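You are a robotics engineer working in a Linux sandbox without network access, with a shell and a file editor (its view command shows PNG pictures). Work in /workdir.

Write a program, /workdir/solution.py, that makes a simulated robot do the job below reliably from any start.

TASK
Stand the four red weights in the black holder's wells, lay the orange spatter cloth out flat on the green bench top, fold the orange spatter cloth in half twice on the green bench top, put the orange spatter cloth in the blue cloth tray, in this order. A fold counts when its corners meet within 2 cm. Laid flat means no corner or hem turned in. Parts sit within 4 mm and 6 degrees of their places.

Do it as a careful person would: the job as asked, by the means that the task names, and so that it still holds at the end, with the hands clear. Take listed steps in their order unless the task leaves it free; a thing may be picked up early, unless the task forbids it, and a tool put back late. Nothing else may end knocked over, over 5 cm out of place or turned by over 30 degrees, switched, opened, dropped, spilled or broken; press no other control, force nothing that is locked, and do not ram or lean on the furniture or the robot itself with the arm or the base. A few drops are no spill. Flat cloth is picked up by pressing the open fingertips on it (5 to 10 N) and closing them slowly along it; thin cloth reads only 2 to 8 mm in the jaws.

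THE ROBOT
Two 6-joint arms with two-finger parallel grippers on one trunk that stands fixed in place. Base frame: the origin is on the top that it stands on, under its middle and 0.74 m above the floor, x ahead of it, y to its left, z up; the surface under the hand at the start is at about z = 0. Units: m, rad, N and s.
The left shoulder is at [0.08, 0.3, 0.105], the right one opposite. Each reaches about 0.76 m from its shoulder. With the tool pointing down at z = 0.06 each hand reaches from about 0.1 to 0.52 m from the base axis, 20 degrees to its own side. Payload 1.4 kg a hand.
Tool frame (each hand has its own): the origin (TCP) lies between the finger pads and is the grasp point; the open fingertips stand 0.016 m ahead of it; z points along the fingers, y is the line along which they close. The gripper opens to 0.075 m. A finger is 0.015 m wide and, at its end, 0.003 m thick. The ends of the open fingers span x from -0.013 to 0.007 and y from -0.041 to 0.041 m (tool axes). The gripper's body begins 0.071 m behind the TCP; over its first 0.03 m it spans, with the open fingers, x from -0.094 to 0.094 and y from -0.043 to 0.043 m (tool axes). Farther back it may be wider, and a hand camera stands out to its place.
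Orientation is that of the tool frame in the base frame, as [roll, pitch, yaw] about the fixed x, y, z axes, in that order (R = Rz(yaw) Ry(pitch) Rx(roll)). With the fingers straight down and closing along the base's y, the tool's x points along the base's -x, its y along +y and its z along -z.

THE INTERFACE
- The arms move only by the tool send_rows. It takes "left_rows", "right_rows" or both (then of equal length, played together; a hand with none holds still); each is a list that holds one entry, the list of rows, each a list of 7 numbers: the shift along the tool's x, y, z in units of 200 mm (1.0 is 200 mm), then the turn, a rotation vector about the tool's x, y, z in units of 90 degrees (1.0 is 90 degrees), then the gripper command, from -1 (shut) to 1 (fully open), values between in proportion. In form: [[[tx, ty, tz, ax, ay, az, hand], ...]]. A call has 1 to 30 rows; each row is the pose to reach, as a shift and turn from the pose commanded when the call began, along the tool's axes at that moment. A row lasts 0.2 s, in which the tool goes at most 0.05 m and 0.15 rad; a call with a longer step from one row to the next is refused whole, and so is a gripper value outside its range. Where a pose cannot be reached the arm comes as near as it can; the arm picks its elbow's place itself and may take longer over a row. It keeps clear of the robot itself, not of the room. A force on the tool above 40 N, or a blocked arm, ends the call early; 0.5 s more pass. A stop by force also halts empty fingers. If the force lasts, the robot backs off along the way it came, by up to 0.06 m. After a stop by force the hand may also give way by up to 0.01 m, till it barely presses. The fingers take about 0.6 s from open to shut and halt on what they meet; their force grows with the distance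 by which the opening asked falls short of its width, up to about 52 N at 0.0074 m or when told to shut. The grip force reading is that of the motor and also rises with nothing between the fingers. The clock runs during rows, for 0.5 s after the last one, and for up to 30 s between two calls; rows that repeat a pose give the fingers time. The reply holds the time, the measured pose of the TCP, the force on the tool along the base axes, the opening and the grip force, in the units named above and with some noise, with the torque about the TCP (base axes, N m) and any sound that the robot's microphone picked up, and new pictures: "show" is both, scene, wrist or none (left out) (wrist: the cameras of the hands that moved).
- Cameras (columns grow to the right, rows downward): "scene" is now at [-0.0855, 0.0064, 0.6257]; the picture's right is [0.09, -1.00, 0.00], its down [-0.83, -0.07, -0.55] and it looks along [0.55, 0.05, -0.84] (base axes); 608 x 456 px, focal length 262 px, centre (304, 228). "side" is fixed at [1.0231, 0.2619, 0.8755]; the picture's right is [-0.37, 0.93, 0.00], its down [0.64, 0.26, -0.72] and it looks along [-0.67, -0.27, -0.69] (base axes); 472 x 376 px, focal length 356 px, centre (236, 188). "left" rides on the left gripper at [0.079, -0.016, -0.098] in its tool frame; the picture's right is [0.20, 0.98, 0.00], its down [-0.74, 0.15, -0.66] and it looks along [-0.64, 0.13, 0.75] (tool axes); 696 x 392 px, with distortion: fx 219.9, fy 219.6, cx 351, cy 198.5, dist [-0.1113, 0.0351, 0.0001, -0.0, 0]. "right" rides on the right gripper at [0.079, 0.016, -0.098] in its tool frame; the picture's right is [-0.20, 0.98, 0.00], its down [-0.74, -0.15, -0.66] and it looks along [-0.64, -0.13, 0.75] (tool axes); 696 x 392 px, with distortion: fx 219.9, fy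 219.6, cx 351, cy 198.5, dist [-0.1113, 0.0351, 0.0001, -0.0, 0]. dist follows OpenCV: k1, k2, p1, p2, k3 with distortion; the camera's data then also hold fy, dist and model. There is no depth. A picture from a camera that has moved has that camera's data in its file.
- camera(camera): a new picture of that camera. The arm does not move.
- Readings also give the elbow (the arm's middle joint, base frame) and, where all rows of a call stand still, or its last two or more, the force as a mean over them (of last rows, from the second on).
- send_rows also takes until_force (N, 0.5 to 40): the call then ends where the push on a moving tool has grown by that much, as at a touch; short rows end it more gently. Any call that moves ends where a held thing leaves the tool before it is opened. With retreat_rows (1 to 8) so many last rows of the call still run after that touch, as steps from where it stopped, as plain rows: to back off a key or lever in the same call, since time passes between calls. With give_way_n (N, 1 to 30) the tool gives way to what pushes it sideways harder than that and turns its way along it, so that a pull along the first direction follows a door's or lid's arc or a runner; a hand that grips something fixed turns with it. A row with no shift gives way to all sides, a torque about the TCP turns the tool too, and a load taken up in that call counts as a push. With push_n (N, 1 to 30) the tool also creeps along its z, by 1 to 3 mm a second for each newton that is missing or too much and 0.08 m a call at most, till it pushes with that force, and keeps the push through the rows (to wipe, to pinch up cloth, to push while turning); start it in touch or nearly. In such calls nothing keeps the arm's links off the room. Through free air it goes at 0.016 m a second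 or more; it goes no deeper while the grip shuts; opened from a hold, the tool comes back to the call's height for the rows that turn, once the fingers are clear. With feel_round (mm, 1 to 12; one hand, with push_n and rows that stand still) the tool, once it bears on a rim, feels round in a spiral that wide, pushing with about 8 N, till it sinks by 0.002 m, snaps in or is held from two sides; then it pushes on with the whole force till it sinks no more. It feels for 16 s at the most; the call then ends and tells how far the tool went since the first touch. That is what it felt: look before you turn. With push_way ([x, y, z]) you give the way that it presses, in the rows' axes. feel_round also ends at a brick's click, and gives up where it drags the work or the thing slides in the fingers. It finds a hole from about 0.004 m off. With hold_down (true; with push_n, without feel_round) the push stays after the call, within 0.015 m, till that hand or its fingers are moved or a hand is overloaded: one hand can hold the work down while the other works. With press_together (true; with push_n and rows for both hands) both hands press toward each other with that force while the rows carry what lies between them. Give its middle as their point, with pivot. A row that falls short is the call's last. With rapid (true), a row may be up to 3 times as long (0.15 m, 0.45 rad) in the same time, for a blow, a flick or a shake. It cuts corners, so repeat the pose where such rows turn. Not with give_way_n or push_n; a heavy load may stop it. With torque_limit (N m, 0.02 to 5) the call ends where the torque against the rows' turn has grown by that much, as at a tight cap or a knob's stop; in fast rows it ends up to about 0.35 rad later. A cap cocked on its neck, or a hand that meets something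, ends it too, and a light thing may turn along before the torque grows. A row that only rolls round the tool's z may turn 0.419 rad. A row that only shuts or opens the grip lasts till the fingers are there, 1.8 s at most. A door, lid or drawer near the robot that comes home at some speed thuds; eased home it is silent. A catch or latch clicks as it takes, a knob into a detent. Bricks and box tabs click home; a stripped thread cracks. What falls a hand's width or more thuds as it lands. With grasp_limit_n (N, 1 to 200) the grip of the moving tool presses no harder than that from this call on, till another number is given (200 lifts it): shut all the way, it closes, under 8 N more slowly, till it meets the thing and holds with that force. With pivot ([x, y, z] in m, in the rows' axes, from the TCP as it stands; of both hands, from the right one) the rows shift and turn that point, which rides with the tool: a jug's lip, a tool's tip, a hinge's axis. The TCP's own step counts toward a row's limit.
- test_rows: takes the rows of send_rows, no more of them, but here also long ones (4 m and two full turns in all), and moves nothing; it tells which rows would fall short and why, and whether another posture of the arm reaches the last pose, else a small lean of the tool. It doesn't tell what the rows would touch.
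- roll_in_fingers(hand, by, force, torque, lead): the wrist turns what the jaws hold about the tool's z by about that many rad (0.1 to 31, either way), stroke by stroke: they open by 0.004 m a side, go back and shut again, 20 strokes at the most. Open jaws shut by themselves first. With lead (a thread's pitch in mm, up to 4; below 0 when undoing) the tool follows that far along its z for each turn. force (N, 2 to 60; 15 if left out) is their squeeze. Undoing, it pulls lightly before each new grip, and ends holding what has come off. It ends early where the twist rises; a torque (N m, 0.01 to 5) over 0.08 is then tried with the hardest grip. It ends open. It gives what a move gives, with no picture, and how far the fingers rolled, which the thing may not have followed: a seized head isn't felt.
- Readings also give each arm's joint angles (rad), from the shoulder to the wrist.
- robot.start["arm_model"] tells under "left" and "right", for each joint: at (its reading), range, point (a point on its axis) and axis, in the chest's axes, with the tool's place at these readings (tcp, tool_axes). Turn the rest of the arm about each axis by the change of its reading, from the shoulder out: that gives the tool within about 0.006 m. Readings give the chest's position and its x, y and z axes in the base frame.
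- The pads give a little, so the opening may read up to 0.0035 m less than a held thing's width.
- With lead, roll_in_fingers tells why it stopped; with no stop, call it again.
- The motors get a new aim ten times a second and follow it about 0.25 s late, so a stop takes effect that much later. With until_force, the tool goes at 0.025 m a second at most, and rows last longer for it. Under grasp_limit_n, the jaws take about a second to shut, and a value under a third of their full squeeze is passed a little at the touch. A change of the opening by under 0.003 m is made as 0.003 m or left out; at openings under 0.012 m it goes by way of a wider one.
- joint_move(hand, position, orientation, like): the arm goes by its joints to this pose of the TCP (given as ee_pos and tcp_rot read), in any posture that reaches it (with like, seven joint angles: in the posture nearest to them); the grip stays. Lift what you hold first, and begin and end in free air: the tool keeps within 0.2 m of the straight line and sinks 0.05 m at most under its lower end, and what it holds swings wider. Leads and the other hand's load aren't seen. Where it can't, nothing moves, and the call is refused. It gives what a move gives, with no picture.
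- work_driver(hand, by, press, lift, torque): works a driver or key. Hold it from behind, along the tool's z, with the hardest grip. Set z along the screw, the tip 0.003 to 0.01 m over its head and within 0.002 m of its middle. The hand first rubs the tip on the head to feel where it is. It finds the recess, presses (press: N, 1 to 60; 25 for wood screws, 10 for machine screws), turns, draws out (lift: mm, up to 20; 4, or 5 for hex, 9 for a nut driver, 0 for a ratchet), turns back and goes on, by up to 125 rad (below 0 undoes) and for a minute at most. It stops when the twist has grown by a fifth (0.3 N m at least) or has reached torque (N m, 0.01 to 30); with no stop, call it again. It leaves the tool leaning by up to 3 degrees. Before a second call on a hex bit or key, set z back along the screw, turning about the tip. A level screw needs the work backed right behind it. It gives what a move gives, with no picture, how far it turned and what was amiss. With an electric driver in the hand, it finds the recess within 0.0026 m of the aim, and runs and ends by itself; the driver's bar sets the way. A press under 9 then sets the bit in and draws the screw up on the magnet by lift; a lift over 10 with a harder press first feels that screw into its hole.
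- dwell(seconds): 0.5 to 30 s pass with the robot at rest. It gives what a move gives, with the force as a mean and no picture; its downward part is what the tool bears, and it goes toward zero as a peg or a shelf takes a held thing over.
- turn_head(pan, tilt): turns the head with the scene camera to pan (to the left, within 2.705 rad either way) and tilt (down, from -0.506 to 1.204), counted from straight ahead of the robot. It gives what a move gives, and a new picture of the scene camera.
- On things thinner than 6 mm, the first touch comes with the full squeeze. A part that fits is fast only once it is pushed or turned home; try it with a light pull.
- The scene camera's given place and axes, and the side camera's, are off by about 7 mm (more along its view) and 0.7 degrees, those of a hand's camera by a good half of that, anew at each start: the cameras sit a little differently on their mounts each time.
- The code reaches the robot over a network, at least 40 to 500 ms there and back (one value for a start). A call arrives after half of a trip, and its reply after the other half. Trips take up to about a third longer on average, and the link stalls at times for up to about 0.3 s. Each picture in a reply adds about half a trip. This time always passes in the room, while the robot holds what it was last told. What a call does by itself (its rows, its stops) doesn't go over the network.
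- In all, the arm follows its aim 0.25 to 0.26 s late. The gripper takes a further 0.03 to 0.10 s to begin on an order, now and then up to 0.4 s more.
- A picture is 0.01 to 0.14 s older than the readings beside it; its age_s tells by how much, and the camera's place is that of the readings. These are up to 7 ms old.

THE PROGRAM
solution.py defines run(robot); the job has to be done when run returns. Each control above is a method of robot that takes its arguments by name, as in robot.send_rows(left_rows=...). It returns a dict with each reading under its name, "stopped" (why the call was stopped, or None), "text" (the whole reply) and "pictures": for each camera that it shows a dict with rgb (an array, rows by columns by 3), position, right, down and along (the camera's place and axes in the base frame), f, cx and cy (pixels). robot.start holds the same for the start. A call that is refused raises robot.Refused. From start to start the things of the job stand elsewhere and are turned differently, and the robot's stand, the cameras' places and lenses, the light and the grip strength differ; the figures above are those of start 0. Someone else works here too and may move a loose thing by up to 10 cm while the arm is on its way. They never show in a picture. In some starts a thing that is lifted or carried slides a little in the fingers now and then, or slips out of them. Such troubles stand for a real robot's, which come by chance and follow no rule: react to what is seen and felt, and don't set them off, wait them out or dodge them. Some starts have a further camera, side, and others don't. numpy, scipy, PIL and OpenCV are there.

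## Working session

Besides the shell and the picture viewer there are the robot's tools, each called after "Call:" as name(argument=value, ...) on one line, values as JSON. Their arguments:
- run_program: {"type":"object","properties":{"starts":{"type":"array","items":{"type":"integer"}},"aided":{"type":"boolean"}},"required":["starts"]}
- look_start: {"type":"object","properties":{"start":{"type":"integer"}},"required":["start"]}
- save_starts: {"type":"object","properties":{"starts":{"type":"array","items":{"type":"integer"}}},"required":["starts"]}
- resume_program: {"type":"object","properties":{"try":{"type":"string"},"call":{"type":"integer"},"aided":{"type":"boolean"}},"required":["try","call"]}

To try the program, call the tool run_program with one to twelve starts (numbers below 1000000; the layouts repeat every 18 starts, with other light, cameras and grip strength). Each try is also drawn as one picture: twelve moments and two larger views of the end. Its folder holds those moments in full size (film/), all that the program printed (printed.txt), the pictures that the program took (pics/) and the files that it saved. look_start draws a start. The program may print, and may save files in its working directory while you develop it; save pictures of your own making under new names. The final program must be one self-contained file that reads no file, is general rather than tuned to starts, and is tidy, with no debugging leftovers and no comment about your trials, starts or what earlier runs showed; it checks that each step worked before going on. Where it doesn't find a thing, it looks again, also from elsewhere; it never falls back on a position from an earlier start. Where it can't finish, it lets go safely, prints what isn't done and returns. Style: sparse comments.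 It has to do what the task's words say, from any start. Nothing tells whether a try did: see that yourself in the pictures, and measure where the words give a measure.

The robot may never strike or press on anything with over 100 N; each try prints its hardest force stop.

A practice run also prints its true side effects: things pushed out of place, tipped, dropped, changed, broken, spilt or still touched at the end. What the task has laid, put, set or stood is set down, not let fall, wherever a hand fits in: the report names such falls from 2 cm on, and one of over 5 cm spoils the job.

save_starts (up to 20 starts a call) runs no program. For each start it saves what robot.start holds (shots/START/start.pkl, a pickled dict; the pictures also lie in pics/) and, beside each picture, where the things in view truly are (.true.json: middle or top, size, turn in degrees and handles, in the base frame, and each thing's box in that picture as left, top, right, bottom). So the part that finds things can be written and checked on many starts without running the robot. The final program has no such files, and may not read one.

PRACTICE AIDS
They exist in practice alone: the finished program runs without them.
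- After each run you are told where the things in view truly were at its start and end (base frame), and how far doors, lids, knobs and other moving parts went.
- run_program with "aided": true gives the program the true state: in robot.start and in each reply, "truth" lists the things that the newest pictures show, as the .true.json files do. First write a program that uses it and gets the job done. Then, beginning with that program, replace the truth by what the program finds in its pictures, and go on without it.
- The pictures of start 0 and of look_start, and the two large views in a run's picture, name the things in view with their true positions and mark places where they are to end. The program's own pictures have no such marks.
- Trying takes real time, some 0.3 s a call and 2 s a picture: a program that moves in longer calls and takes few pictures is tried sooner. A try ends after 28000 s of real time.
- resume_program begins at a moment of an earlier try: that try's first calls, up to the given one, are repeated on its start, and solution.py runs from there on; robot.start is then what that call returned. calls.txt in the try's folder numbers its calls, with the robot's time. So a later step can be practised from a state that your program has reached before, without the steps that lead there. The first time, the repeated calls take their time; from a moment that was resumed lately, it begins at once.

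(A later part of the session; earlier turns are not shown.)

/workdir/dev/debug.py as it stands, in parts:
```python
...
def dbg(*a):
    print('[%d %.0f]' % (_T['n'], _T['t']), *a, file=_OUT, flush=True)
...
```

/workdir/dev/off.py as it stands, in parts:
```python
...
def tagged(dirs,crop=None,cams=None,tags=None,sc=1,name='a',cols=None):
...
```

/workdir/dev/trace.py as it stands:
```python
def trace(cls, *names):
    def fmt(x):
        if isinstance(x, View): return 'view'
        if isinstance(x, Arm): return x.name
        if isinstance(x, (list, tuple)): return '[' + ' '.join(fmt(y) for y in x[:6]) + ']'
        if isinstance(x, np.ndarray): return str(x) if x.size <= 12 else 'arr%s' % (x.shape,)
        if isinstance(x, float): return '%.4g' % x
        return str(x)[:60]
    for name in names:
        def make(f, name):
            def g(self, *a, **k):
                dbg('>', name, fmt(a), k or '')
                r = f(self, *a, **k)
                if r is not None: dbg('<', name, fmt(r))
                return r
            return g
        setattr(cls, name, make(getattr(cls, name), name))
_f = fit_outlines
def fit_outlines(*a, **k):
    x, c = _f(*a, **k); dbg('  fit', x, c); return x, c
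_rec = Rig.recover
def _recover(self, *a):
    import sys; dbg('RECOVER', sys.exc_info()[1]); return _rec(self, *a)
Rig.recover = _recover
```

```bash
cd /workdir; sed -i 's/def _recover(self, \*a):/def _recover(self, *a, **k):/; s/return _rec(self, \*a)$/return _rec(self, *a, **k)/' dev/trace.py
cat > dev/cs.sh <<'EOF'
#!/bin/bash
# cloth part of the debug log
for x in "$@"; do echo "== $x"; sed -n '/WEIGHTS/,$p' /workdir/runs/$x/dbg.txt | grep -v '^ \|^Traceback\|^$\|  fit \|WEIGHTS' | sed 's/  */ /g' | cut -c1-${W:-170} | tail -n +${FROM:-1} | head -${N:-70}; done
EOF
chmod +x dev/cs.sh; grep -h CAL runs/031*/dbg.txt | cut -c1-120; grep -h real runs/031*/dbg.txt; dev/cs.sh 031_start1 031_start2
```

```text
[9 23] CAL holder [ 0.3095 -0.3112  0.0036] tray [0.2634 0.3523 0.0232] edge 0.59 [('left', [-0.6, -0.4, 0.2, 0.9, 0.6, 
[9 23] CAL holder [ 0.2593 -0.3614  0.0008] tray [0.3567 0.2678 0.0496] edge 0.54 [('left', [-1.1, -2.6, 0.1, 2.2, 2.0, 
[9 23] CAL holder [ 0.3091 -0.3111  0.0017] tray [0.3179 0.4574 0.0365] edge 0.592 [('left', [-0.7, -1.5, 0.5, 0.3, -0.8
[9 23] CAL holder [ 0.3096 -0.3115 -0.0005] tray [0.2876 0.5025 0.0898] edge 0.592 [('left', [-0.1, -1.7, 1.3, 0.6, -1.8
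[9 22] CAL holder [ 0.3091 -0.361   0.0035] tray [0.3248 0.365  0.5138] edge 0.5880000000000001 [('left', [-0.5, -1.0, 0
[9 23] CAL holder [ 0.3092 -0.1104 -0.001 ] tray [0.2748 0.5549 0.2533] edge 0.59 [('left', [-0.4, -0.8, 0.5, 2.4, -0.3,
[175 419] real 1130
[202 501] real 1612
[283 685] real 2164
[107 265] real 736
[133 324] real 973
[118 291] real 811
== 031_start1
[88 215] TRUE [[0.401, -0.055, 0.001], [0.475, 0.066, 0.004], [0.268, 0.187, 0.001], [0.388, -0.025, 0.05]] 0.17 gaps [ 59 134 142 240 248 276]
[88 215] SHEET c [0.4034 0.0824] yaw 0.32 d [0.1321 0.1392] w [0.2685 0.29 ] flaw 0.0647 area 0.186
[88 215] > spread [<<run_path>.Patch object at 0x7f7e476d5d30>] 
[88 215] > hem_corners [<<run_path>.Patch object at 0x7f7e476d5d30>] 
[88 215] > take_tip [<<run_path>.Patch object at 0x7f7e476d5d30>] 
[88 215] > take [{<<run_path>.Arm object at 0x7f7e47dba710>: (array([ 0.484, ] 
[89 222] PINCH right [ 0.463 -0.0184] facing -1 head -0.51 z [ 0.1738 -0.0963 -0.9801] [0.072 0.085 0.283 0.075]
[94 230] held [('right', 0.0022)]
[94 230] < take_tip right
[94 230] > take_far_end [right] 
[95 232] held [('right', 0.0022)]
[96 235] held [('right', 0.0022)]
[97 240] held [('right', 0.0022)]
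[98 240] true take_far_end [[0.465, -0.417, 0.108], [0.341, -0.238, 0.019], [0.246, -0.02, 0.006], [0.37, -0.205, 0.002]]
[98 240] > take [{<<run_path>.Arm object at 0x7f7e476d56a0>: (array([ 0.246, ] 
[99 247] PINCH left [ 0.2643 -0.0417] facing 1 head -1.07 z [ 0. 0. -1.] [0.426 0.211 0.028 0.195]
[103 253] held [('left', 0.0033)]
[103 253] > stretch [0.36 -0.01528 0.34] 
[104 256] held [('left', 0.0033), ('right', 0.0022)]
[105 257] held [('left', 0.0033), ('right', 0.0022)]
[106 258] held [('left', 0.0033), ('right', 0.0022)]
[107 259] held [('left', 0.0033), ('right', 0.0022)]
[108 261] held [('left', 0.0033), ('right', 0.0022)]
[109 262] held [('left', 0.0033), ('right', 0.0022)]
[109 262] < stretch 0.5493
[110 262] true stretch 0.549 [[0.38, -0.268, 0.276], [0.356, -0.059, 0.121], [0.352, 0.26, 0.346], [0.366, -0.015, 0.098]] 0.11
[110 262] > take_apex [0.5393] 
[111 264] held [('left', 0.0033), ('right', 0.0022)]
[112 267] held [('left', 0.0033), ('right', 0.0022)]
[113 269] held [('right', 0.0022)]
[113 269] > let_go [right] 
[116 281] true take_apex [[0.214, -0.161, 0.003], [0.397, -0.036, 0.001], [0.249, 0.275, 0.108], [0.441, 0.008, 0.002]]
[116 281] > take [{<<run_path>.Arm object at 0x7f7e47dba710>: (array([0.434 , ] {'jaw': 0.036, 'depth': 0.021}
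[117 287] PINCH right [0.4312 0.0036] facing -1 head 0.03 z [ 0.0998 0.0034 -0.995 ] [0.272 0.052 0.327 0.011]
[121 293] held [('right', 0.0019)]
[121 293] > stretch [0.34 -0.01528 0.42] 
[122 297] held [('left', 0.0033), ('right', 0.0019)]
[123 298] held [('left', 0.0033), ('right', 0.0019)]
[124 299] held [('left', 0.0033), ('right', 0.0019)]
[125 300] held [('left', 0.0033), ('right', 0.0019)]
[126 301] SHORT left goal [0.34 0.1938 0.42 ] is [0.3419 0.1788 0.4186]
[126 301] SHORT right goal [ 0.34 -0.2244 0.42 ] is [ 0.3318 -0.2108 0.4227]
[126 301] held [('left', 0.0033), ('right', 0.0019)]
[126 301] < stretch 0.3898
[127 301] true stretch 0.390 [[0.313, -0.183, 0.036], [0.249, 0.041, 0.13], [0.329, 0.179, 0.424], [0.338, -0.214, 0.417]] 0.11
[127 301] > lay_out [0.3848] 
[128 303] held [('left', 0.0033), ('right', 0.0019)]
[129 305] held [('left', 0.003), ('right', 0.0019)]
[130 310] held [('left', 0.0033), ('right', 0.0019)]
[131 311] held [('left', 0.0033), ('right', 0.0019)]
[132 311] true lay_out [[0.279, -0.192, 0.001], [0.338, 0.148, 0.007], [0.651, 0.173, 0.036], [0.671, -0.203, 0.025]]
[132 311] > let_go [left right] 
[133 315] > slide [[ 0.5162 -0.0805] -0.3 0.41 [ 0.36 -0.0153] 0] 
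[137 333] TRUE [[0.163, -0.181, 0.001], [0.191, 0.19, 0.012], [0.545, 0.194, 0.022], [0.58, -0.169, 0.001]] 0.83 gaps [354 365 372 417 529 536]
[137 333] SHEET c [0.3665 0.007 ] yaw 0.03 d [0.4171 0.3626] w [0.3775 0.3758] flaw 0.0420 area 0.819
[137 333] > spread [<<run_path>.Patch object at 0x7f7e47785260>] 
[137 333] > hem_corners [<<run_path>.Patch object at 0x7f7e47785260>] 
[137 333] < hem_corners {<<run_path>.Arm object at 0x7f7e476d56a0>: (array([0.19, 0.
[137 333] > take [{<<run_path>.Arm object at 0x7f7e476d56a0>: (array([0.19, 0.] 
[138 340] PINCH left [0.2051 0.1662] facing 1 head -1.16 z [ 0. 0. -1.] [0.35 0.028 0.341 0.503]
[138 340] PINCH right [ 0.1835 -0.1656] facing 1 head 0.80 z [ 0. 0. -1.] [0.026 0.356 0.51 0.397]
[143 348] held [('left', 0.0015), ('right', 0.0026)]
[143 348] > stretch [0.34 -0.01528 0.42] 
[144 352] held [('left', 0.0015), ('right', 0.0026)]
[145 353] held [('left', 0.0015), ('right', 0.0026)]
[146 354] held [('left', 0.0015), ('right', 0.0026)]
[147 355] held [('left', 0.0015), ('right', 0.0026)]
[148 356] SHORT left goal [0.34 0.1958 0.42 ] is [0.3418 0.1789 0.4183]
[148 356] SHORT right goal [ 0.34 -0.2263 0.42 ] is [ 0.3426 -0.2121 0.4197]
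[148 356] held [('left', 0.0015), ('right', 0.0026)]
== 031_start2
[67 165] TRUE [[0.427, -0.138, 0.001], [0.432, 0.008, 0.001], [0.202, 0.011, 0.001], [0.389, -0.151, 0.024]] 0.19 gaps [ 46 146 166 230 248 270]
[67 165] SHEET c [ 0.3679 -0.0334] yaw -0.87 d [0.2808 0.2675] w [0.1549 0.1271] flaw 0.0383 area 0.192
[67 165] > spread [<<run_path>.Patch object at 0x7f1e6dc41d30>] 
[67 165] > hem_corners [<<run_path>.Patch object at 0x7f1e6dc41d30>] 
[67 165] > take_tip [<<run_path>.Patch object at 0x7f1e6dc41d30>] 
[67 165] > take [{<<run_path>.Arm object at 0x7f1e6dbee850>: (array([0.202, 0] 
[68 171] PINCH right [0.23 0.0197] facing 1 head 0.39 z [ 0. 0. -1.] [0.252 0.202 0.029 0.233]
[73 179] held [('right', 0.0031)]
[73 179] < take_tip right
[73 179] > take_far_end [right] 
[74 181] held [('right', 0.0031)]
[75 184] held [('right', 0.0031)]
[76 190] held [('right', 0.0031)]
[77 190] true take_far_end [[0.436, -0.018, 0.006], [0.427, -0.129, 0.007], [0.445, -0.443, 0.153], [0.454, -0.128, 0.015]]
[77 190] > take [{<<run_path>.Arm object at 0x7f1e6dc416a0>: (array([ 0.43 , ] 
[78 196] PINCH left [ 0.4441 -0.0319] facing 1 head -1.33 z [ 0.0708 -0.2869 -0.9553] [0.016 0.099 0.411 0.097]
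[82 203] held [('left', 0.0024)]
[82 203] > stretch [0.362 0.0003273 0.34] 
[83 206] held [('left', 0.0022), ('right', 0.0031)]
[84 208] held [('left', 0.0022), ('right', 0.0031)]
[85 209] held [('left', 0.0022), ('right', 0.0031)]
[86 210] held [('left', 0.0022), ('right', 0.0031)]
[87 211] held [('left', 0.0022), ('right', 0.0031)]
[88 212] held [('left', 0.0022), ('right', 0.0031)]
[89 214] held [('left', 0.0022), ('right', 0.0031)]
[90 215] held [('left', 0.0022), ('right', 0.0031)]
[90 215] < stretch 0.5794
[91 215] true stretch 0.579 [[0.363, 0.295, 0.343], [0.373, 0.002, 0.083], [0.37, -0.308, 0.337], [0.378, -0.023, 0.098]] 0.11
[91 215] > take_apex [0.5694] 
[92 217] held [('left', 0.0024), ('right', 0.0031)]
[93 220] held [('left', 0.0022), ('right', 0.0031)]
[94 222] held [('right', 0.0031)]
[94 222] > let_go [right] 
[98 242] true take_apex [[0.252, 0.312, 0.1], [0.442, 0.027, 0.003], [0.245, -0.093, 0.017], [0.429, 0.004, 0.003]]
[98 242] > take [{<<run_path>.Arm object at 0x7f1e6dbee850>: (array([0.436 , ] {'jaw': 0.036, 'depth': 0.021}
[99 248] PINCH right [0.431 0.0194] facing -1 head 0.08 z [ 0.1981 0.0154 -0.9801] [0.343 0.013 0.217 0.015]
[104 256] held [('right', 0.0361)]
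[104 256] !! Stopped the cloth is not in the fingers
[104 256] > set_down [] 
[104 256] RECOVER the cloth is not in the fingers
[107 265] Traceback (most recent call last):
<run_path>.Stopped: the cloth is not in the fingers
During handling of the above exception, another exception occurred:
TypeError: _recover() got an unexpected keyword argument 'let_go'
[107 265] real 736
```

```bash
cd /workdir/dev && python3 -c "
from off import *
tagged(['../runs/031_start1','../runs/031_start2'],cols=6,sc=.9)"
```

```text
(no output)
```

View /workdir/view/a.png

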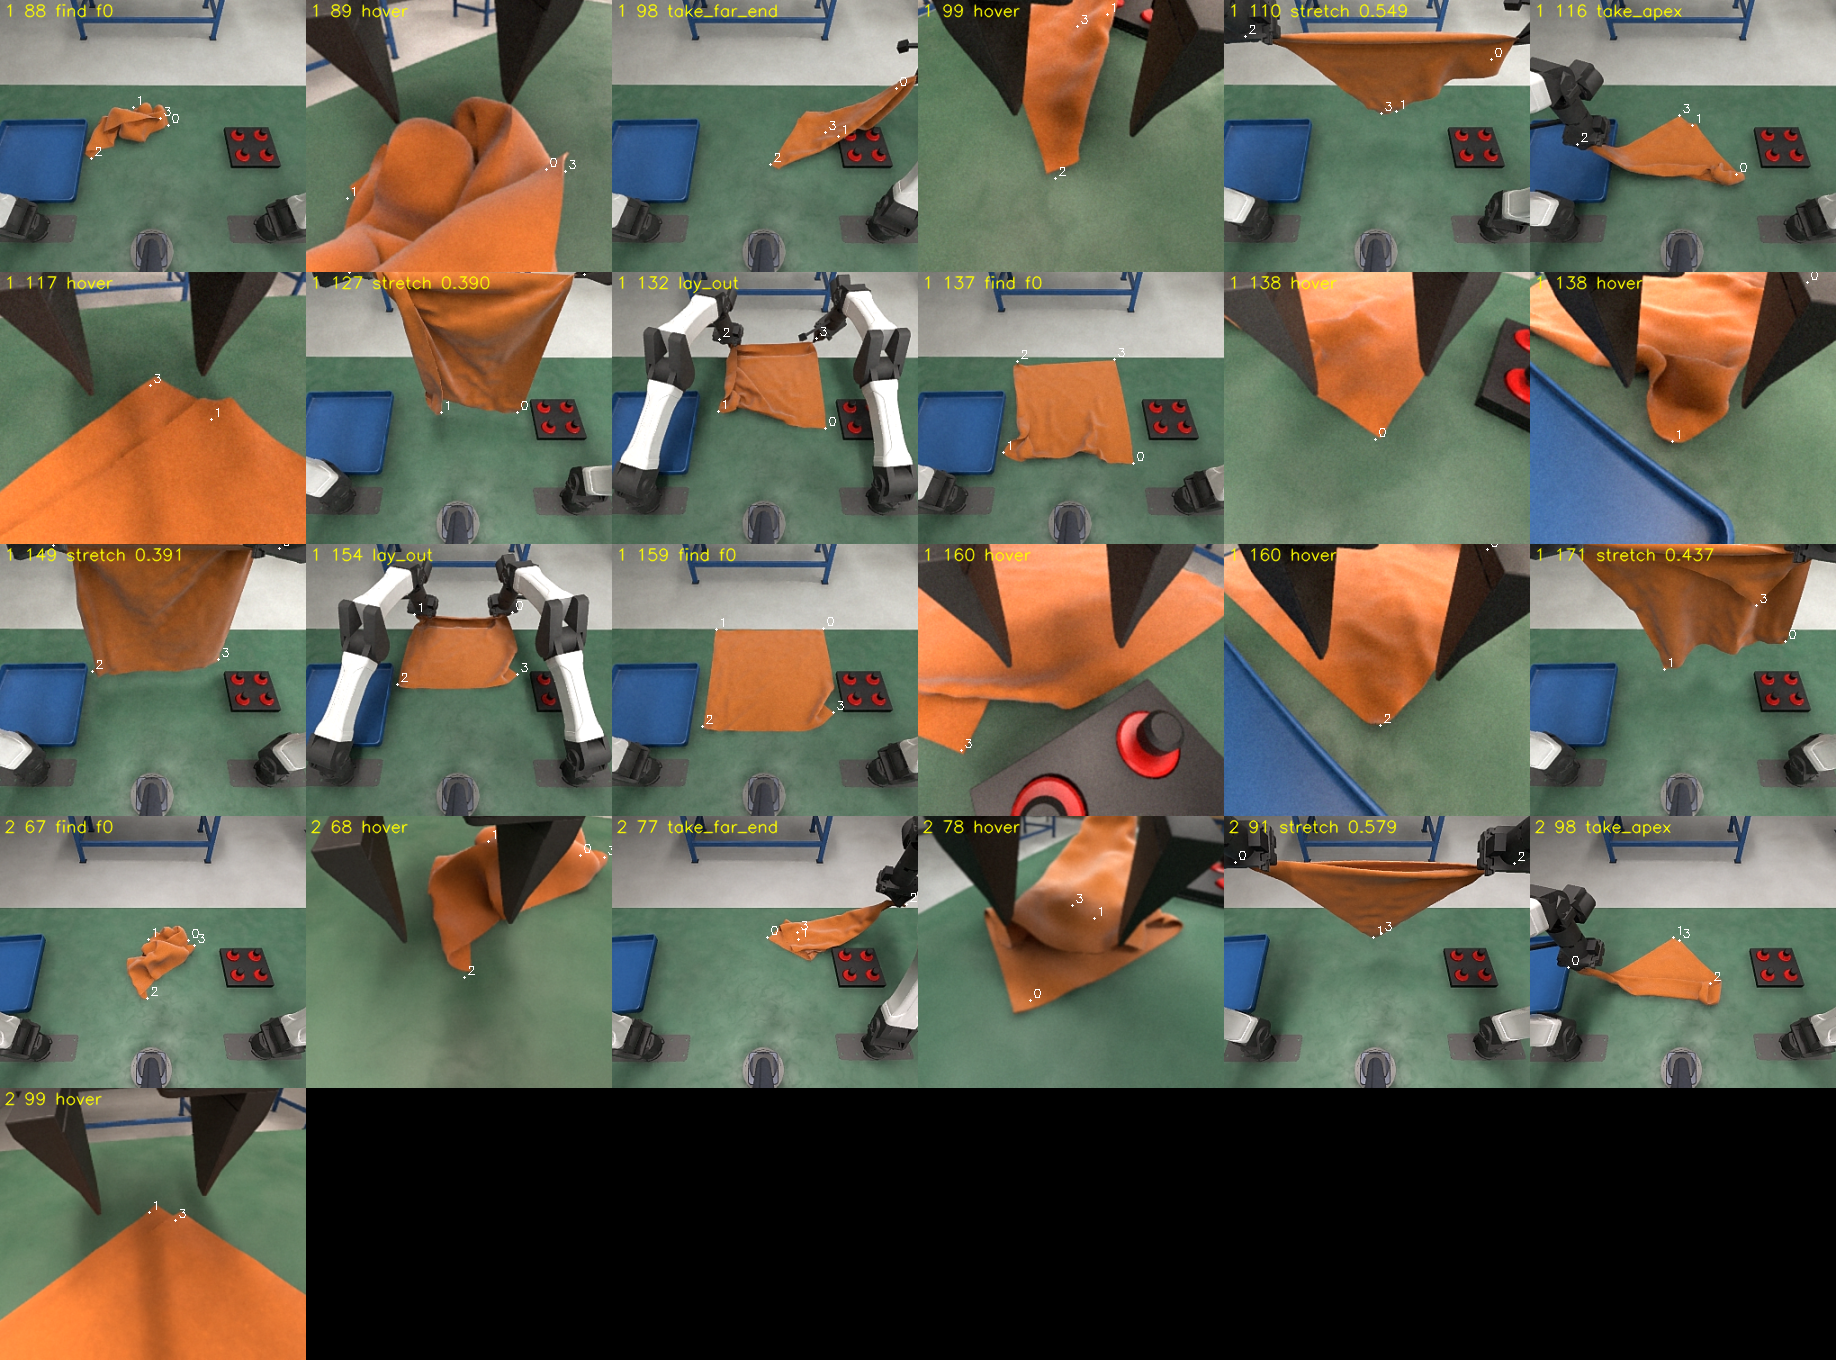

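```bash
cd /workdir && sed -i 's/grep -v .*WEIGHTS. |/grep -v "^ \\|^Traceback\\|^$\\|  fit \\|WEIGHTS\\|held\\|> spread\\|hem_corners\\|> take \\|> take_tip\\|SHORT\\|> stretch\\|< stretch" |/' dev/cs.sh; cat dev/cs.sh; FROM=24 dev/cs.sh 031_start1;  dev/cs.sh 031_start4 031_start6; cd dev;  python3 -c "
from off import *
tagged(['../runs/031_start4','../runs/031_start6'],cols=6,sc=.9)"
```

```text
#!/bin/bash
# cloth part of the debug log
for x in "$@"; do echo "== $x"; sed -n '/WEIGHTS/,$p' /workdir/runs/$x/dbg.txt | grep -v "^ \|^Traceback\|^$\|  fit \|WEIGHTS\|held\|> spread\|hem_corners\|> take \|> take_tip\|SHORT\|> stretch\|< stretch" | sed 's/  */ /g' | cut -c1-${W:-170} | tail -n +${FROM:-1} | head -${N:-70}; done
== 031_start1
[154 366] true lay_out [[0.66, -0.212, 0.028], [0.665, 0.173, 0.011], [0.327, 0.193, 0.016], [0.379, -0.2, 0.001]]
[154 366] > let_go [left right] 
[155 368] > slide [[0.528 0.0093] 0.02933 0.41 [ 0.36 -0.0153] 0] 
[159 386] TRUE [[0.594, -0.227, 0.006], [0.589, 0.185, 0.001], [0.183, 0.174, 0.015], [0.235, -0.211, 0.001]] 0.95 gaps [359 389 406 412 531 574]
[159 386] SHEET c [ 0.3817 -0.0238] yaw 0.01 d [0.4171 0.4099] w [0.4117 0.4007] flaw 0.0538 area 0.955
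[160 393] PINCH left [0.2063 0.1547] facing 1 head -1.05 z [ 0. 0. -1.] [0.544 0.384 0.03 0.367]
[160 393] PINCH right [ 0.3314 -0.2029] facing 1 head 1.24 z [ 0. 0. -1.] [0.264 0.466 0.405 0.097]
[171 409] true stretch 0.437 [[0.36, -0.276, 0.172], [0.338, 0.053, 0.08], [0.346, 0.225, 0.419], [0.341, -0.161, 0.297]] 0.11
[171 409] !! Stopped these are not neighbouring corners
[171 409] > set_down [] 
[171 409] RECOVER these are not neighbouring corners
[175 419] Traceback (most recent call last):
<run_path>.Stopped: these are not neighbouring corners
During handling of the above exception, another exception occurred:
TypeError: _recover() got an unexpected keyword argument 'let_go'
[175 419] real 1130
== 031_start4
[68 166] TRUE [[0.292, -0.084, 0.001], [0.354, 0.044, 0.005], [0.164, 0.094, 0.001], [0.285, -0.023, 0.044]] 0.18 gaps [ 75 104 142 174 197 219]
[68 166] SHEET c [0.2685 0.0525] yaw 0.47 d [0.1526 0.1319] w [0.3352 0.2884] flaw 0.0538 area 0.177
[69 173] PINCH right [0.1976 0.1042] facing 1 head 0.79 z [ 0. 0. -1.] [0.211 0.168 0.035 0.154]
[74 182] < take_tip right
[74 182] > take_far_end [right] 
[78 193] true take_far_end [[0.413, -0.17, 0.001], [0.439, -0.159, 0.001], [0.43, -0.488, 0.155], [0.467, -0.507, 0.003]]
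[80 201] PINCH left [ 0.4338 -0.1732] facing 1 head -1.48 z [ 0.0553 -0.6418 -0.7648] [0.021 0.015 0.315 0.335]
[90 217] true stretch 0.406 [[0.327, -0.036, 0.001], [0.379, 0.135, 0.326], [0.359, -0.268, 0.332], [0.363, -0.233, 0.185]] 0.12
[90 217] > let_go [right] 
[92 227] > take_far_end [left] 
[96 238] true take_far_end [[0.465, 0.14, 0.006], [0.45, 0.361, 0.132], [0.473, 0.077, 0.001], [0.39, -0.126, 0.001]]
[97 245] PINCH right [ 0.3766 -0.1244] facing 1 head 1.40 z [ 0. 0. -1.] [0.279 0.491 0.224 0.013]
[107 259] true stretch 0.580 [[0.377, -0.062, 0.072], [0.386, 0.22, 0.318], [0.393, -0.084, 0.085], [0.378, -0.356, 0.31]] 0.16
[107 259] > take_apex [0.5703] 
[110 268] > let_go [right] 
[114 283] true take_apex [[0.452, -0.038, 0.005], [0.26, 0.24, 0.065], [0.459, -0.066, 0.001], [0.238, -0.121, 0.006]]
[115 288] PINCH right [ 0.4452 -0.0645] facing -1 head -0.08 z [ 0. 0. -1.] [0.027 0.356 0.014 0.215]
[124 303] true stretch 0.395 [[0.35, -0.256, 0.423], [0.365, 0.114, 0.412], [0.342, -0.277, 0.412], [0.303, -0.257, 0.064]] 0.12
[124 303] > lay_out [0.3899] 
[129 314] true lay_out [[0.67, -0.241, -0.002], [0.672, 0.12, 0.002], [0.666, -0.262, 0.007], [0.294, -0.268, 0.006]]
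[129 314] !! Stopped the cloth has not opened
[129 314] > set_down [] 
[129 314] RECOVER the cloth has not opened
[133 324] Traceback (most recent call last):
<run_path>.Stopped: the cloth has not opened
During handling of the above exception, another exception occurred:
TypeError: _recover() got an unexpected keyword argument 'let_go'
[133 324] real 973
== 031_start6
[57 151] TRUE [[0.424, 0.125, 0.001], [0.463, 0.265, 0.001], [0.233, 0.319, 0.001], [0.421, 0.141, 0.027]] 0.16 gaps [ 31 133 145 236 260 272]
[57 151] SHEET c [0.3912 0.2563] yaw 0.66 d [0.1452 0.1367] w [0.262 0.288] flaw 0.0510 area 0.182
[58 158] PINCH left [0.2578 0.3312] facing 1 head 0.17 z [ 0. 0. -1.] [0.265 0.216 0.028 0.251]
[62 165] < take_tip left
[62 165] > take_far_end [left] 
[66 175] true take_far_end [[0.483, 0.116, 0.001], [0.453, 0.31, 0.001], [0.43, 0.598, 0.161], [0.414, 0.381, 0.001]]
[68 184] PINCH right [0.489 0.1422] facing 1 head 1.21 z [ 0.1971 0.5291 -0.8253] [0.027 0.172 0.46 0.25 ]
[79 201] true stretch 0.562 [[0.381, -0.138, 0.319], [0.37, 0.177, 0.069], [0.358, 0.458, 0.335], [0.371, 0.138, 0.129]] 0.1
[79 201] > take_apex [0.5518] 
[82 209] > let_go [left] 
[86 219] true take_apex [[0.267, -0.156, 0.098], [0.462, 0.148, 0.001], [0.188, 0.165, 0.003], [0.389, 0.105, 0.001]]
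[87 224] PINCH left [0.4399 0.1605] facing -1 head 0.32 z [ 0. 0. -1.] [0.362 0.025 0.252 0.075]
[98 242] true stretch 0.394 [[0.37, -0.023, 0.396], [0.372, 0.368, 0.41], [0.352, 0.323, 0.04], [0.388, 0.034, 0.123]] 0.12
[98 242] > lay_out [0.3894] 
[103 252] true lay_out [[0.68, -0.025, 0.033], [0.676, 0.34, -0.008], [0.349, 0.335, 0.001], [0.463, -0.026, 0.001]]
[103 252] > let_go [left right] 
[104 256] > slide [[0.5665 0.1495] -0.1453 0.41 [0.36 0.1726] 0] 
[112 282] > set_down [] 
[112 282] RECOVER the cloth is not to be seen on the bench
[115 286] RECOVER the cloth is not to be seen on the bench
[118 291] real 811
```

View /workdir/view/a.png

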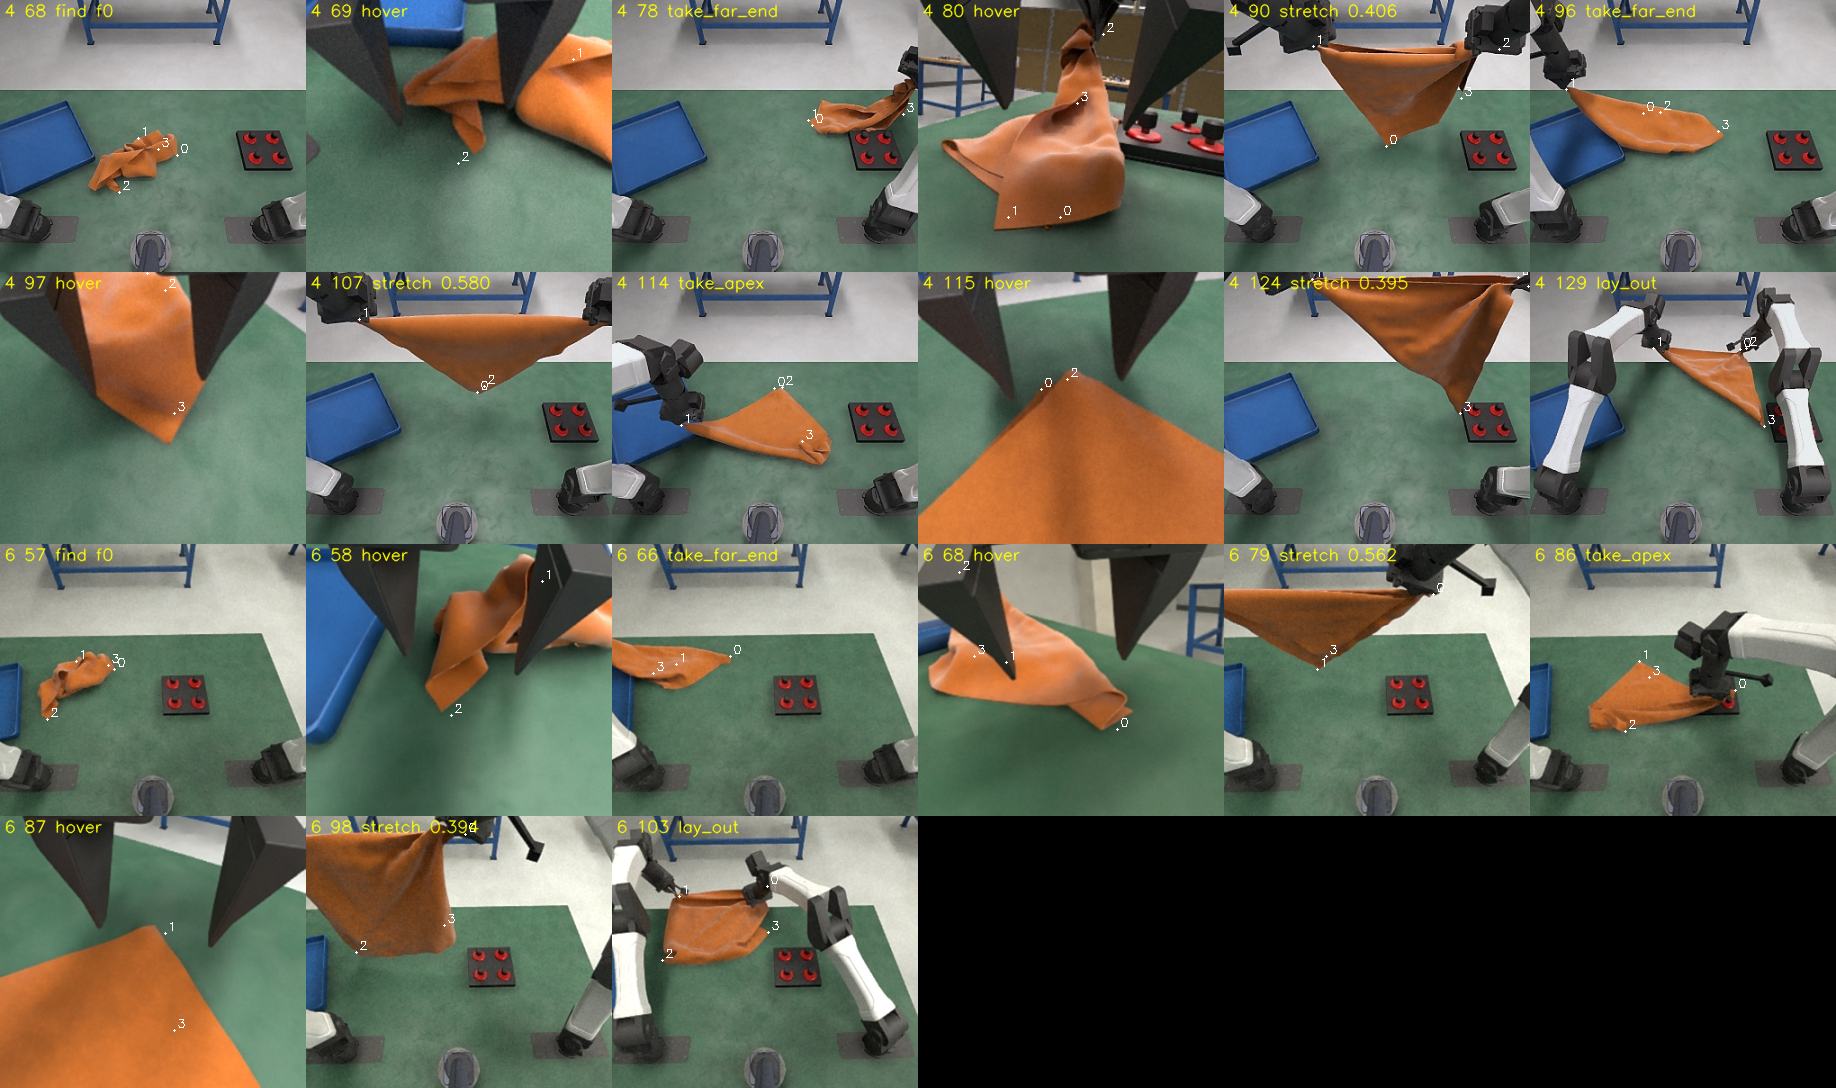

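```bash
cd /workdir && W=150 N=60 dev/cs.sh 031_start11; W=150 N=90 dev/cs.sh 031_start16; cd dev;  python3 -c "
from off import *
tagged(['../runs/031_start11','../runs/031_start16'],cols=8,sc=.7)"
```

```text
== 031_start11
[58 149] TRUE [[0.337, -0.127, 0.001], [0.397, 0.0, 0.003], [0.154, 0.066, 0.001], [0.306, -0.109, 0.003]] 0.2 gaps [ 36 140 142 232 252 266]
[58 149] SHEET c [0.2899 0.0032] yaw 0.59 d [0.1522 0.122 ] w [0.2571 0.3101] flaw 0.0560 area 0.178
[59 156] PINCH right [0.192 0.0759] facing 1 head 0.65 z [ 0. 0. -1.] [0.249 0.219 0.039 0.217]
[63 163] < take_tip right
[63 163] > take_far_end [right] 
[67 173] true take_far_end [[0.31, -0.079, 0.032], [0.449, -0.233, 0.003], [0.378, -0.511, 0.17], [0.413, -0.243, 0.013]]
[69 181] PINCH left [ 0.3613 -0.1089] facing 1 head -1.23 z [ 0.0673 -0.1869 -0.9801] [0.059 0.152 0.404 0.144]
[82 201] true stretch 0.564 [[0.305, 0.224, 0.321], [0.379, -0.113, 0.138], [0.303, -0.372, 0.34], [0.377, -0.122, 0.175]] 0.14
[82 201] > take_apex [0.5539] 
[85 208] > let_go [right] 
[89 219] true take_apex [[0.237, 0.243, 0.093], [0.427, -0.079, 0.003], [0.218, -0.207, 0.004], [0.391, -0.078, 0.005]]
[90 225] PINCH right [ 0.419 -0.0817] facing -1 head -0.19 z [ 0. 0. -1.] [0.373 0.008 0.237 0.028]
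[99 240] true stretch 0.369 [[0.279, 0.112, 0.391], [0.285, -0.275, 0.418], [0.221, -0.216, 0.05], [0.277, -0.122, 0.182]] 0.11
[99 240] > lay_out [0.3644] 
[104 251] true lay_out [[0.604, 0.122, 0.008], [0.596, -0.261, -0.006], [0.28, -0.248, 0.011], [0.338, -0.097, 0.029]]
[104 251] > let_go [left right] 
[105 254] > slide [[ 0.4931 -0.0994] 0.05447 0.41 [ 0.31 -0.0845] 0] 
[109 274] TRUE [[0.495, -0.032, 0.003], [0.441, -0.283, 0.001], [0.101, -0.221, 0.016], [0.173, -0.076, 0.024]] 0.67 gaps [162 257 326 339 346 437]
[109 274] SHEET c [ 0.2864 -0.0888] yaw -0.14 d [0.3382 0.4285] w [0.3259 0.3204] flaw 0.0731 area 0.674
[110 282] PINCH right [0.5015 0.0156] facing -1 head 0.36 z [ 0.3646 0.1368 -0.9211] [0.048 0.305 0.465 0.341]
[115 291] < take_tip right
[115 291] > take_far_end [right] 
[119 302] true take_far_end [[0.361, -0.506, 0.117], [0.391, -0.364, 0.001], [0.252, -0.057, 0.017], [0.246, -0.193, 0.009]]
[120 309] PINCH left [ 0.2814 -0.0898] facing 1 head -1.39 z [ 0. 0. -1.] [0.424 0.295 0.044 0.109]
[131 327] true stretch 0.542 [[0.31, -0.351, 0.282], [0.329, -0.124, 0.135], [0.307, 0.207, 0.339], [0.281, 0.029, 0.306]] 0.16
[131 327] > take_apex [0.532] 
[134 334] > let_go [right] 
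[137 340] true take_apex [[0.217, -0.235, 0.01], [0.385, -0.088, 0.021], [0.25, 0.224, 0.106], [0.204, 0.094, 0.023]]
[138 346] PINCH right [ 0.386 -0.0962] facing -1 head -0.21 z [ 0. 0. -1.] [0.219 0.008 0.348 0.263]
[148 362] true stretch 0.382 [[0.245, -0.232, 0.036], [0.28, -0.29, 0.421], [0.282, 0.121, 0.41], [0.282, -0.12, 0.16]] 0.1
[148 362] > lay_out [0.3773] 
[153 374] true lay_out [[0.252, -0.254, 0.026], [0.607, -0.274, 0.012], [0.609, 0.118, 0.025], [0.318, -0.07, 0.002]]
[153 374] > let_go [left right] 
[154 377] > slide [[ 0.4641 -0.1038] 0.07762 0.41 [ 0.31 -0.0845] 0] 
[158 396] TRUE [[0.104, -0.233, 0.015], [0.51, -0.274, 0.002], [0.545, 0.031, 0.022], [0.176, -0.045, 0.002]] 0.8 gaps [202 308 377 405 408 514]
[158 396] SHEET c [ 0.3192 -0.0876] yaw -0.05 d [0.4068 0.4196] w [0.3643 0.2991] flaw 0.0199 area 0.797
[159 402] PINCH right [ 0.4966 -0.2641] facing -1 head -0.92 z [ 0. 0. -1.] [0.394 0.017 0.299 0.388]
[164 412] < take_tip right
[164 412] > take_far_end [right] 
[167 422] !! Stopped the cloth is not in the fingers
[167 422] > set_down [] 
[167 422] RECOVER the cloth is not in the fingers
[170 427] RECOVER the cloth is not in the fingers
[175 435] TRUE [[0.353, -0.26, 0.001], [0.387, -0.559, 0.001], [0.298, -0.249, 0.003], [0.403, -0.001, 0.002]] 0.49 gaps [ 56 264 269 301 323 558]
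[175 435] SHEET c [ 0.3506 -0.2612] yaw -0.25 d [0.2422 0.2444] w [0.4961 0.5017] flaw 0.1625 area 0.436
[177 444] PINCH left [ 0.27 -0.166] facing 1 head -0.00 z [ 0.2955 -0.0005 -0.9553] [0.125 0.41 0.088 0.212]
[177 444] PINCH right [ 0.3934 -0.5225] facing -1 head -1.26 z [ 0. 0. -1.] [0.266 0.037 0.29 0.522]
[178 445] STOPPED stopped in row 4 (left hand): the force on the tool passed its limit at 40 N (the readings are from after the stop); the commanded p
[178 445] TEXT stops so far: 1, the hardest at 40 N
[178 445] !! Stopped stopped in row 4 (left hand): the force on the tool passed its limit at 40 N (the readings are from after the stop); the commande
[178 445] > set_down [] 
[178 445] RECOVER stopped in row 4 (left hand): the force on the tool passed its limit at 40 N (the readings are from after the stop); the commanded p
[179 448] TEXT stops so far: 1, the hardest at 40 N
[180 449] TEXT stops so far: 1, the hardest at 40 N
[181 456] TEXT stops so far: 1, the hardest at 40 N
[181 456] RECOVER stopped in row 4 (left hand): the force on the tool passed its limit at 40 N (the readings are from after the stop); the commanded p
[182 458] TEXT stops so far: 1, the hardest at 40 N
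[183 459] TEXT stops so far: 1, the hardest at 40 N
[184 462] TEXT stops so far: 1, the hardest at 40 N
[185 464] TEXT stops so far: 1, the hardest at 40 N
== 031_start16
[54 136] TRUE [[0.245, -0.031, 0.001], [0.344, 0.072, 0.002], [0.155, 0.233, 0.001], [0.251, -0.006, 0.033]] 0.19 gaps [ 41 125 143 248 260 279]
[54 136] SHEET c [0.2647 0.1111] yaw 0.16 d [0.1245 0.1435] w [0.2873 0.3155] flaw 0.0492 area 0.189
[55 140] PINCH left [0.1817 0.2418] facing 1 head 0.15 z [ 0. 0. -1.] [0.28 0.235 0.028 0.257]
[59 147] < take_tip left
[59 147] > take_far_end [left] 
[63 158] true take_far_end [[0.354, -0.024, 0.001], [0.398, 0.149, 0.001], [0.437, 0.435, 0.157], [0.377, 0.159, 0.007]]
[64 165] PINCH right [ 0.3726 -0.0085] facing 1 head 1.07 z [ 0. 0. -1.] [0.024 0.159 0.448 0.168]
[77 184] true stretch 0.589 [[0.369, -0.313, 0.33], [0.367, 0.0, 0.067], [0.365, 0.304, 0.336], [0.364, 0.005, 0.082]] 0.11
[77 184] > take_apex [0.5792] 
[80 192] > let_go [right] 
[84 203] true take_apex [[0.209, -0.048, 0.026], [0.444, 0.025, 0.001], [0.25, 0.322, 0.092], [0.435, 0.03, 0.001]]
[85 210] PINCH right [0.4278 0.0329] facing -1 head 0.28 z [ 0.1909 0.0551 -0.9801] [0.233 0.018 0.339 0.008]
[95 227] true stretch 0.367 [[0.392, -0.197, 0.05], [0.365, -0.169, 0.389], [0.349, 0.181, 0.412], [0.364, 0.165, 0.08]] 0.12
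[95 227] > lay_out [0.3616] 
[100 237] true lay_out [[0.365, -0.211, 0.002], [0.685, -0.168, -0.01], [0.666, 0.179, 0.025], [0.369, 0.168, 0.002]]
[100 237] > let_go [left right] 
[101 240] > slide [[ 0.5326 -0.0072] 0.02957 0.41 [0.362 0.0008] 0] 
[105 258] TRUE [[0.161, -0.202, 0.001], [0.537, -0.15, 0.007], [0.547, 0.176, 0.002], [0.211, 0.166, 0.002]] 0.74 gaps [326 336 371 380 454 540]
[105 258] SHEET c [ 0.3538 -0.002 ] yaw -0.04 d [0.3644 0.3672] w [0.3635 0.3241] flaw 0.0471 area 0.730
[106 264] PINCH left [0.2052 0.1594] facing 1 head -0.94 z [ 0. 0. -1.] [0.364 0.454 0.342 0.009]
[106 264] PINCH right [ 0.1751 -0.1839] facing 1 head 0.88 z [-0.1271 -0.1527 -0.9801] [0.023 0.364 0.518 0.352]
[117 282] true stretch 0.408 [[0.348, -0.21, 0.414], [0.346, -0.134, 0.088], [0.37, 0.217, 0.103], [0.352, 0.184, 0.415]] 0.11
[117 282] > lay_out [0.4025] 
[122 292] true lay_out [[0.669, -0.201, 0.029], [0.38, -0.099, 0.012], [0.367, 0.226, 0.007], [0.664, 0.18, 0.014]]
[122 292] > let_go [left right] 
[123 295] > slide [[0.567 0.0379] -0.01329 0.41 [0.362 0.0008] 0] 
[124 296] REACH left row 3 (row 3: joint 3 at its end (1 is at the shoulder); short by 0.004 m and 0.035 rad)
[124 296] !! Stopped left hand out of reach, approached as far as the arm can
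[124 296] > set_down [] 
[124 296] RECOVER left hand out of reach, approached as far as the arm can
[128 307] RECOVER left hand out of reach, approached as far as the arm can
[134 320] TRUE [[0.606, -0.195, -0.176], [0.366, -0.185, 0.01], [0.367, 0.225, 0.005], [0.614, 0.209, -0.177]] 0.59 gaps [304 307 404 410 502 516]
[134 320] SHEET c [0.4784 0.0152] yaw -0.01 d [0.2342 0.2308] w [0.4067 0.4143] flaw 0.0108 area 0.551
[135 326] PINCH left [0.3908 0.2168] facing 1 head -0.68 z [ 0. 0. -1.] [0.465 0.403 0.025 0.223]
[135 326] PINCH right [ 0.3859 -0.1666] facing 1 head 0.87 z [ 0. 0. -1.] [0.222 0.027 0.392 0.439]
[144 341] true stretch 0.381 [[0.397, -0.189, 0.028], [0.335, -0.188, 0.409], [0.333, 0.193, 0.425], [0.333, 0.205, 0.053]] 0.1
[144 341] > lay_out [0.3758] 
[149 351] true lay_out [[0.392, -0.199, 0.001], [0.655, -0.182, 0.027], [0.655, 0.181, 0.039], [0.367, 0.206, 0.001]]
[149 351] > let_go [left right] 
[150 355] > slide [[0.5436 0.0064] 0.04284 0.41 [0.362 0.0008] 0] 
[154 373] TRUE [[0.229, -0.182, 0.001], [0.541, -0.211, 0.003], [0.564, 0.194, 0.001], [0.212, 0.2, 0.001]] 0.89 gaps [313 352 382 406 504 526]
[154 373] SHEET c [ 0.3617 -0.0035] yaw -0.04 d [0.3685 0.384 ] w [0.4115 0.403 ] flaw 0.0144 area 0.897
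[155 381] PINCH left [0.2047 0.199 ] facing 1 head -1.03 z [-0.0517 0.0854 -0.995 ] [0.382 0.53 0.359 0.007]
[159 388] < take_tip left
[159 388] > take_far_end [left] 
[163 399] true take_far_end [[0.373, 0.138, 0.001], [0.45, -0.023, 0.014], [0.378, 0.175, 0.01], [0.448, 0.412, 0.144]]
[165 409] PINCH right [ 0.4964 -0.0242] facing 1 head 2.42 z [ 0.2224 -0.1946 -0.9553] [0.204 0.046 0.232 0.439]
[176 426] true stretch 0.554 [[0.361, -0.064, 0.135], [0.358, -0.25, 0.322], [0.365, 0.025, 0.078], [0.38, 0.259, 0.323]] 0.16
[176 426] > take_apex [0.5442] 
[179 434] > let_go [right] 
[183 444] true take_apex [[0.354, -0.036, 0.003], [0.187, -0.098, 0.012], [0.398, 0.091, 0.005], [0.257, 0.272, 0.075]]
[184 451] PINCH right [0.4316 0.0739] facing -1 head 0.12 z [ 0.2933 0.0364 -0.9553] [0.135 0.299 0.038 0.264]
[193 465] true stretch 0.321 [[0.394, 0.147, 0.064], [0.318, -0.17, 0.057], [0.344, -0.128, 0.403], [0.357, 0.129, 0.407]] 0.1
[193 465] > lay_out [0.3164] 
[198 475] true lay_out [[0.35, 0.12, 0.004], [0.315, -0.187, 0.001], [0.659, -0.125, -0.001], [0.66, 0.143, -0.005]]
[198 475] > let_go [left right] 
[199 478] > slide [[ 0.5123 -0.0074] 0.01067 0.41 [0.362 0.0008] 0] 
[203 496] TRUE [[0.234, 0.136, 0.001], [0.182, -0.175, 0.001], [0.554, -0.179, 0.001], [0.553, 0.147, 0.001]] 0.77 gaps [315 319 326 372 449 491]
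[203 496] SHEET c [ 0.3634 -0.0005] yaw -0.03 d [0.3848 0.3766] w [0.3569 0.3372] flaw 0.0223 area 0.765
[204 503] PINCH right [ 0.5493 -0.1808] facing -1 head -0.57 z [ 0.1672 -0.1073 -0.9801] [0.447 0.367 0.005 0.328]
[208 510] < take_tip right
[208 510] > take_far_end [right] 
[212 521] true take_far_end [[0.348, 0.055, 0.001], [0.405, -0.184, 0.001], [0.446, -0.414, 0.134], [0.435, -0.178, 0.001]]
[213 528] PINCH left [0.3782 0.0641] facing 1 head -1.40 z [ 0. 0. -1.] [0.032 0.25 0.483 0.25 ]
[224 545] true stretch 0.575 [[0.371, 0.281, 0.328], [0.352, 0.023, 0.106], [0.369, -0.281, 0.311], [0.394, -0.002, 0.093]] 0.11
[224 545] > take_apex [0.5648] 
[227 553] > let_go [right] 
[230 559] true take_apex [[0.252, 0.296, 0.083], [0.404, 0.053, 0.001], [0.14, -0.054, 0.015], [0.447, 0.018, 0.019]]
[231 566] PINCH right [0.4471 0.0085] facing -1 head 0.06 z [ 0.1983 0.0116 -0.9801] [0.347 0.062 0.313 0.009]
[241 580] true stretch 0.411 [[0.353, 0.186, 0.412], [0.39, 0.178, 0.108], [0.318, -0.175, 0.041], [0.321, -0.202, 0.432]] 0.11
[241 580] > lay_out [0.4059] 
[246 590] true lay_out [[0.665, 0.185, 0.011], [0.382, 0.202, 0.006], [0.307, -0.175, 0.001], [0.652, -0.187, 0.042]]
[246 590] > let_go [left right] 
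[247 594] > slide [[ 0.5063 -0.0103] -0.0894 0.41 [0.362 0.0008] 0] 
[251 612] TRUE [[0.581, 0.214, 0.008], [0.241, 0.189, 0.001], [0.202, -0.176, 0.001], [0.563, -0.188, 0.014]] 0.89 gaps [341 361 367 402 496 544]
[251 612] SHEET c [0.3713 0.0138] yaw 0.00 d [0.3769 0.4206] w [0.4126 0.3867] flaw 0.0640 area 0.887
[253 620] PINCH left [0.279 0.1742] facing 1 head -1.45 z [ 0. 0. -1.] [0.305 0.041 0.359 0.46 ]
[253 620] PINCH right [ 0.2037 -0.1599] facing 1 head 0.86 z [ 0. 0. -1.] [0.531 0.351 0.016 0.36 ]
[263 637] true stretch 0.378 [[0.346, 0.254, 0.14], [0.356, 0.156, 0.377], [0.352, -0.187, 0.409], [0.377, -0.141, 0.085]] 0.09
[263 637] > lay_out [0.3727] 
[268 647] true lay_out [[0.444, 0.274, 0.001], [0.66, 0.162, -0.016], [0.669, -0.181, 0.021], [0.366, -0.123, 0.001]]
[268 647] > let_go [left right] 
[269 651] > slide [[0.6037 0.0357] -0.145 0.41 [0.362 0.0008] 0] 
[277 675] > set_down [] 
[277 675] RECOVER the cloth is not to be seen on the bench
[280 680] RECOVER the cloth is not to be seen on the bench
[283 685] real 2164
```

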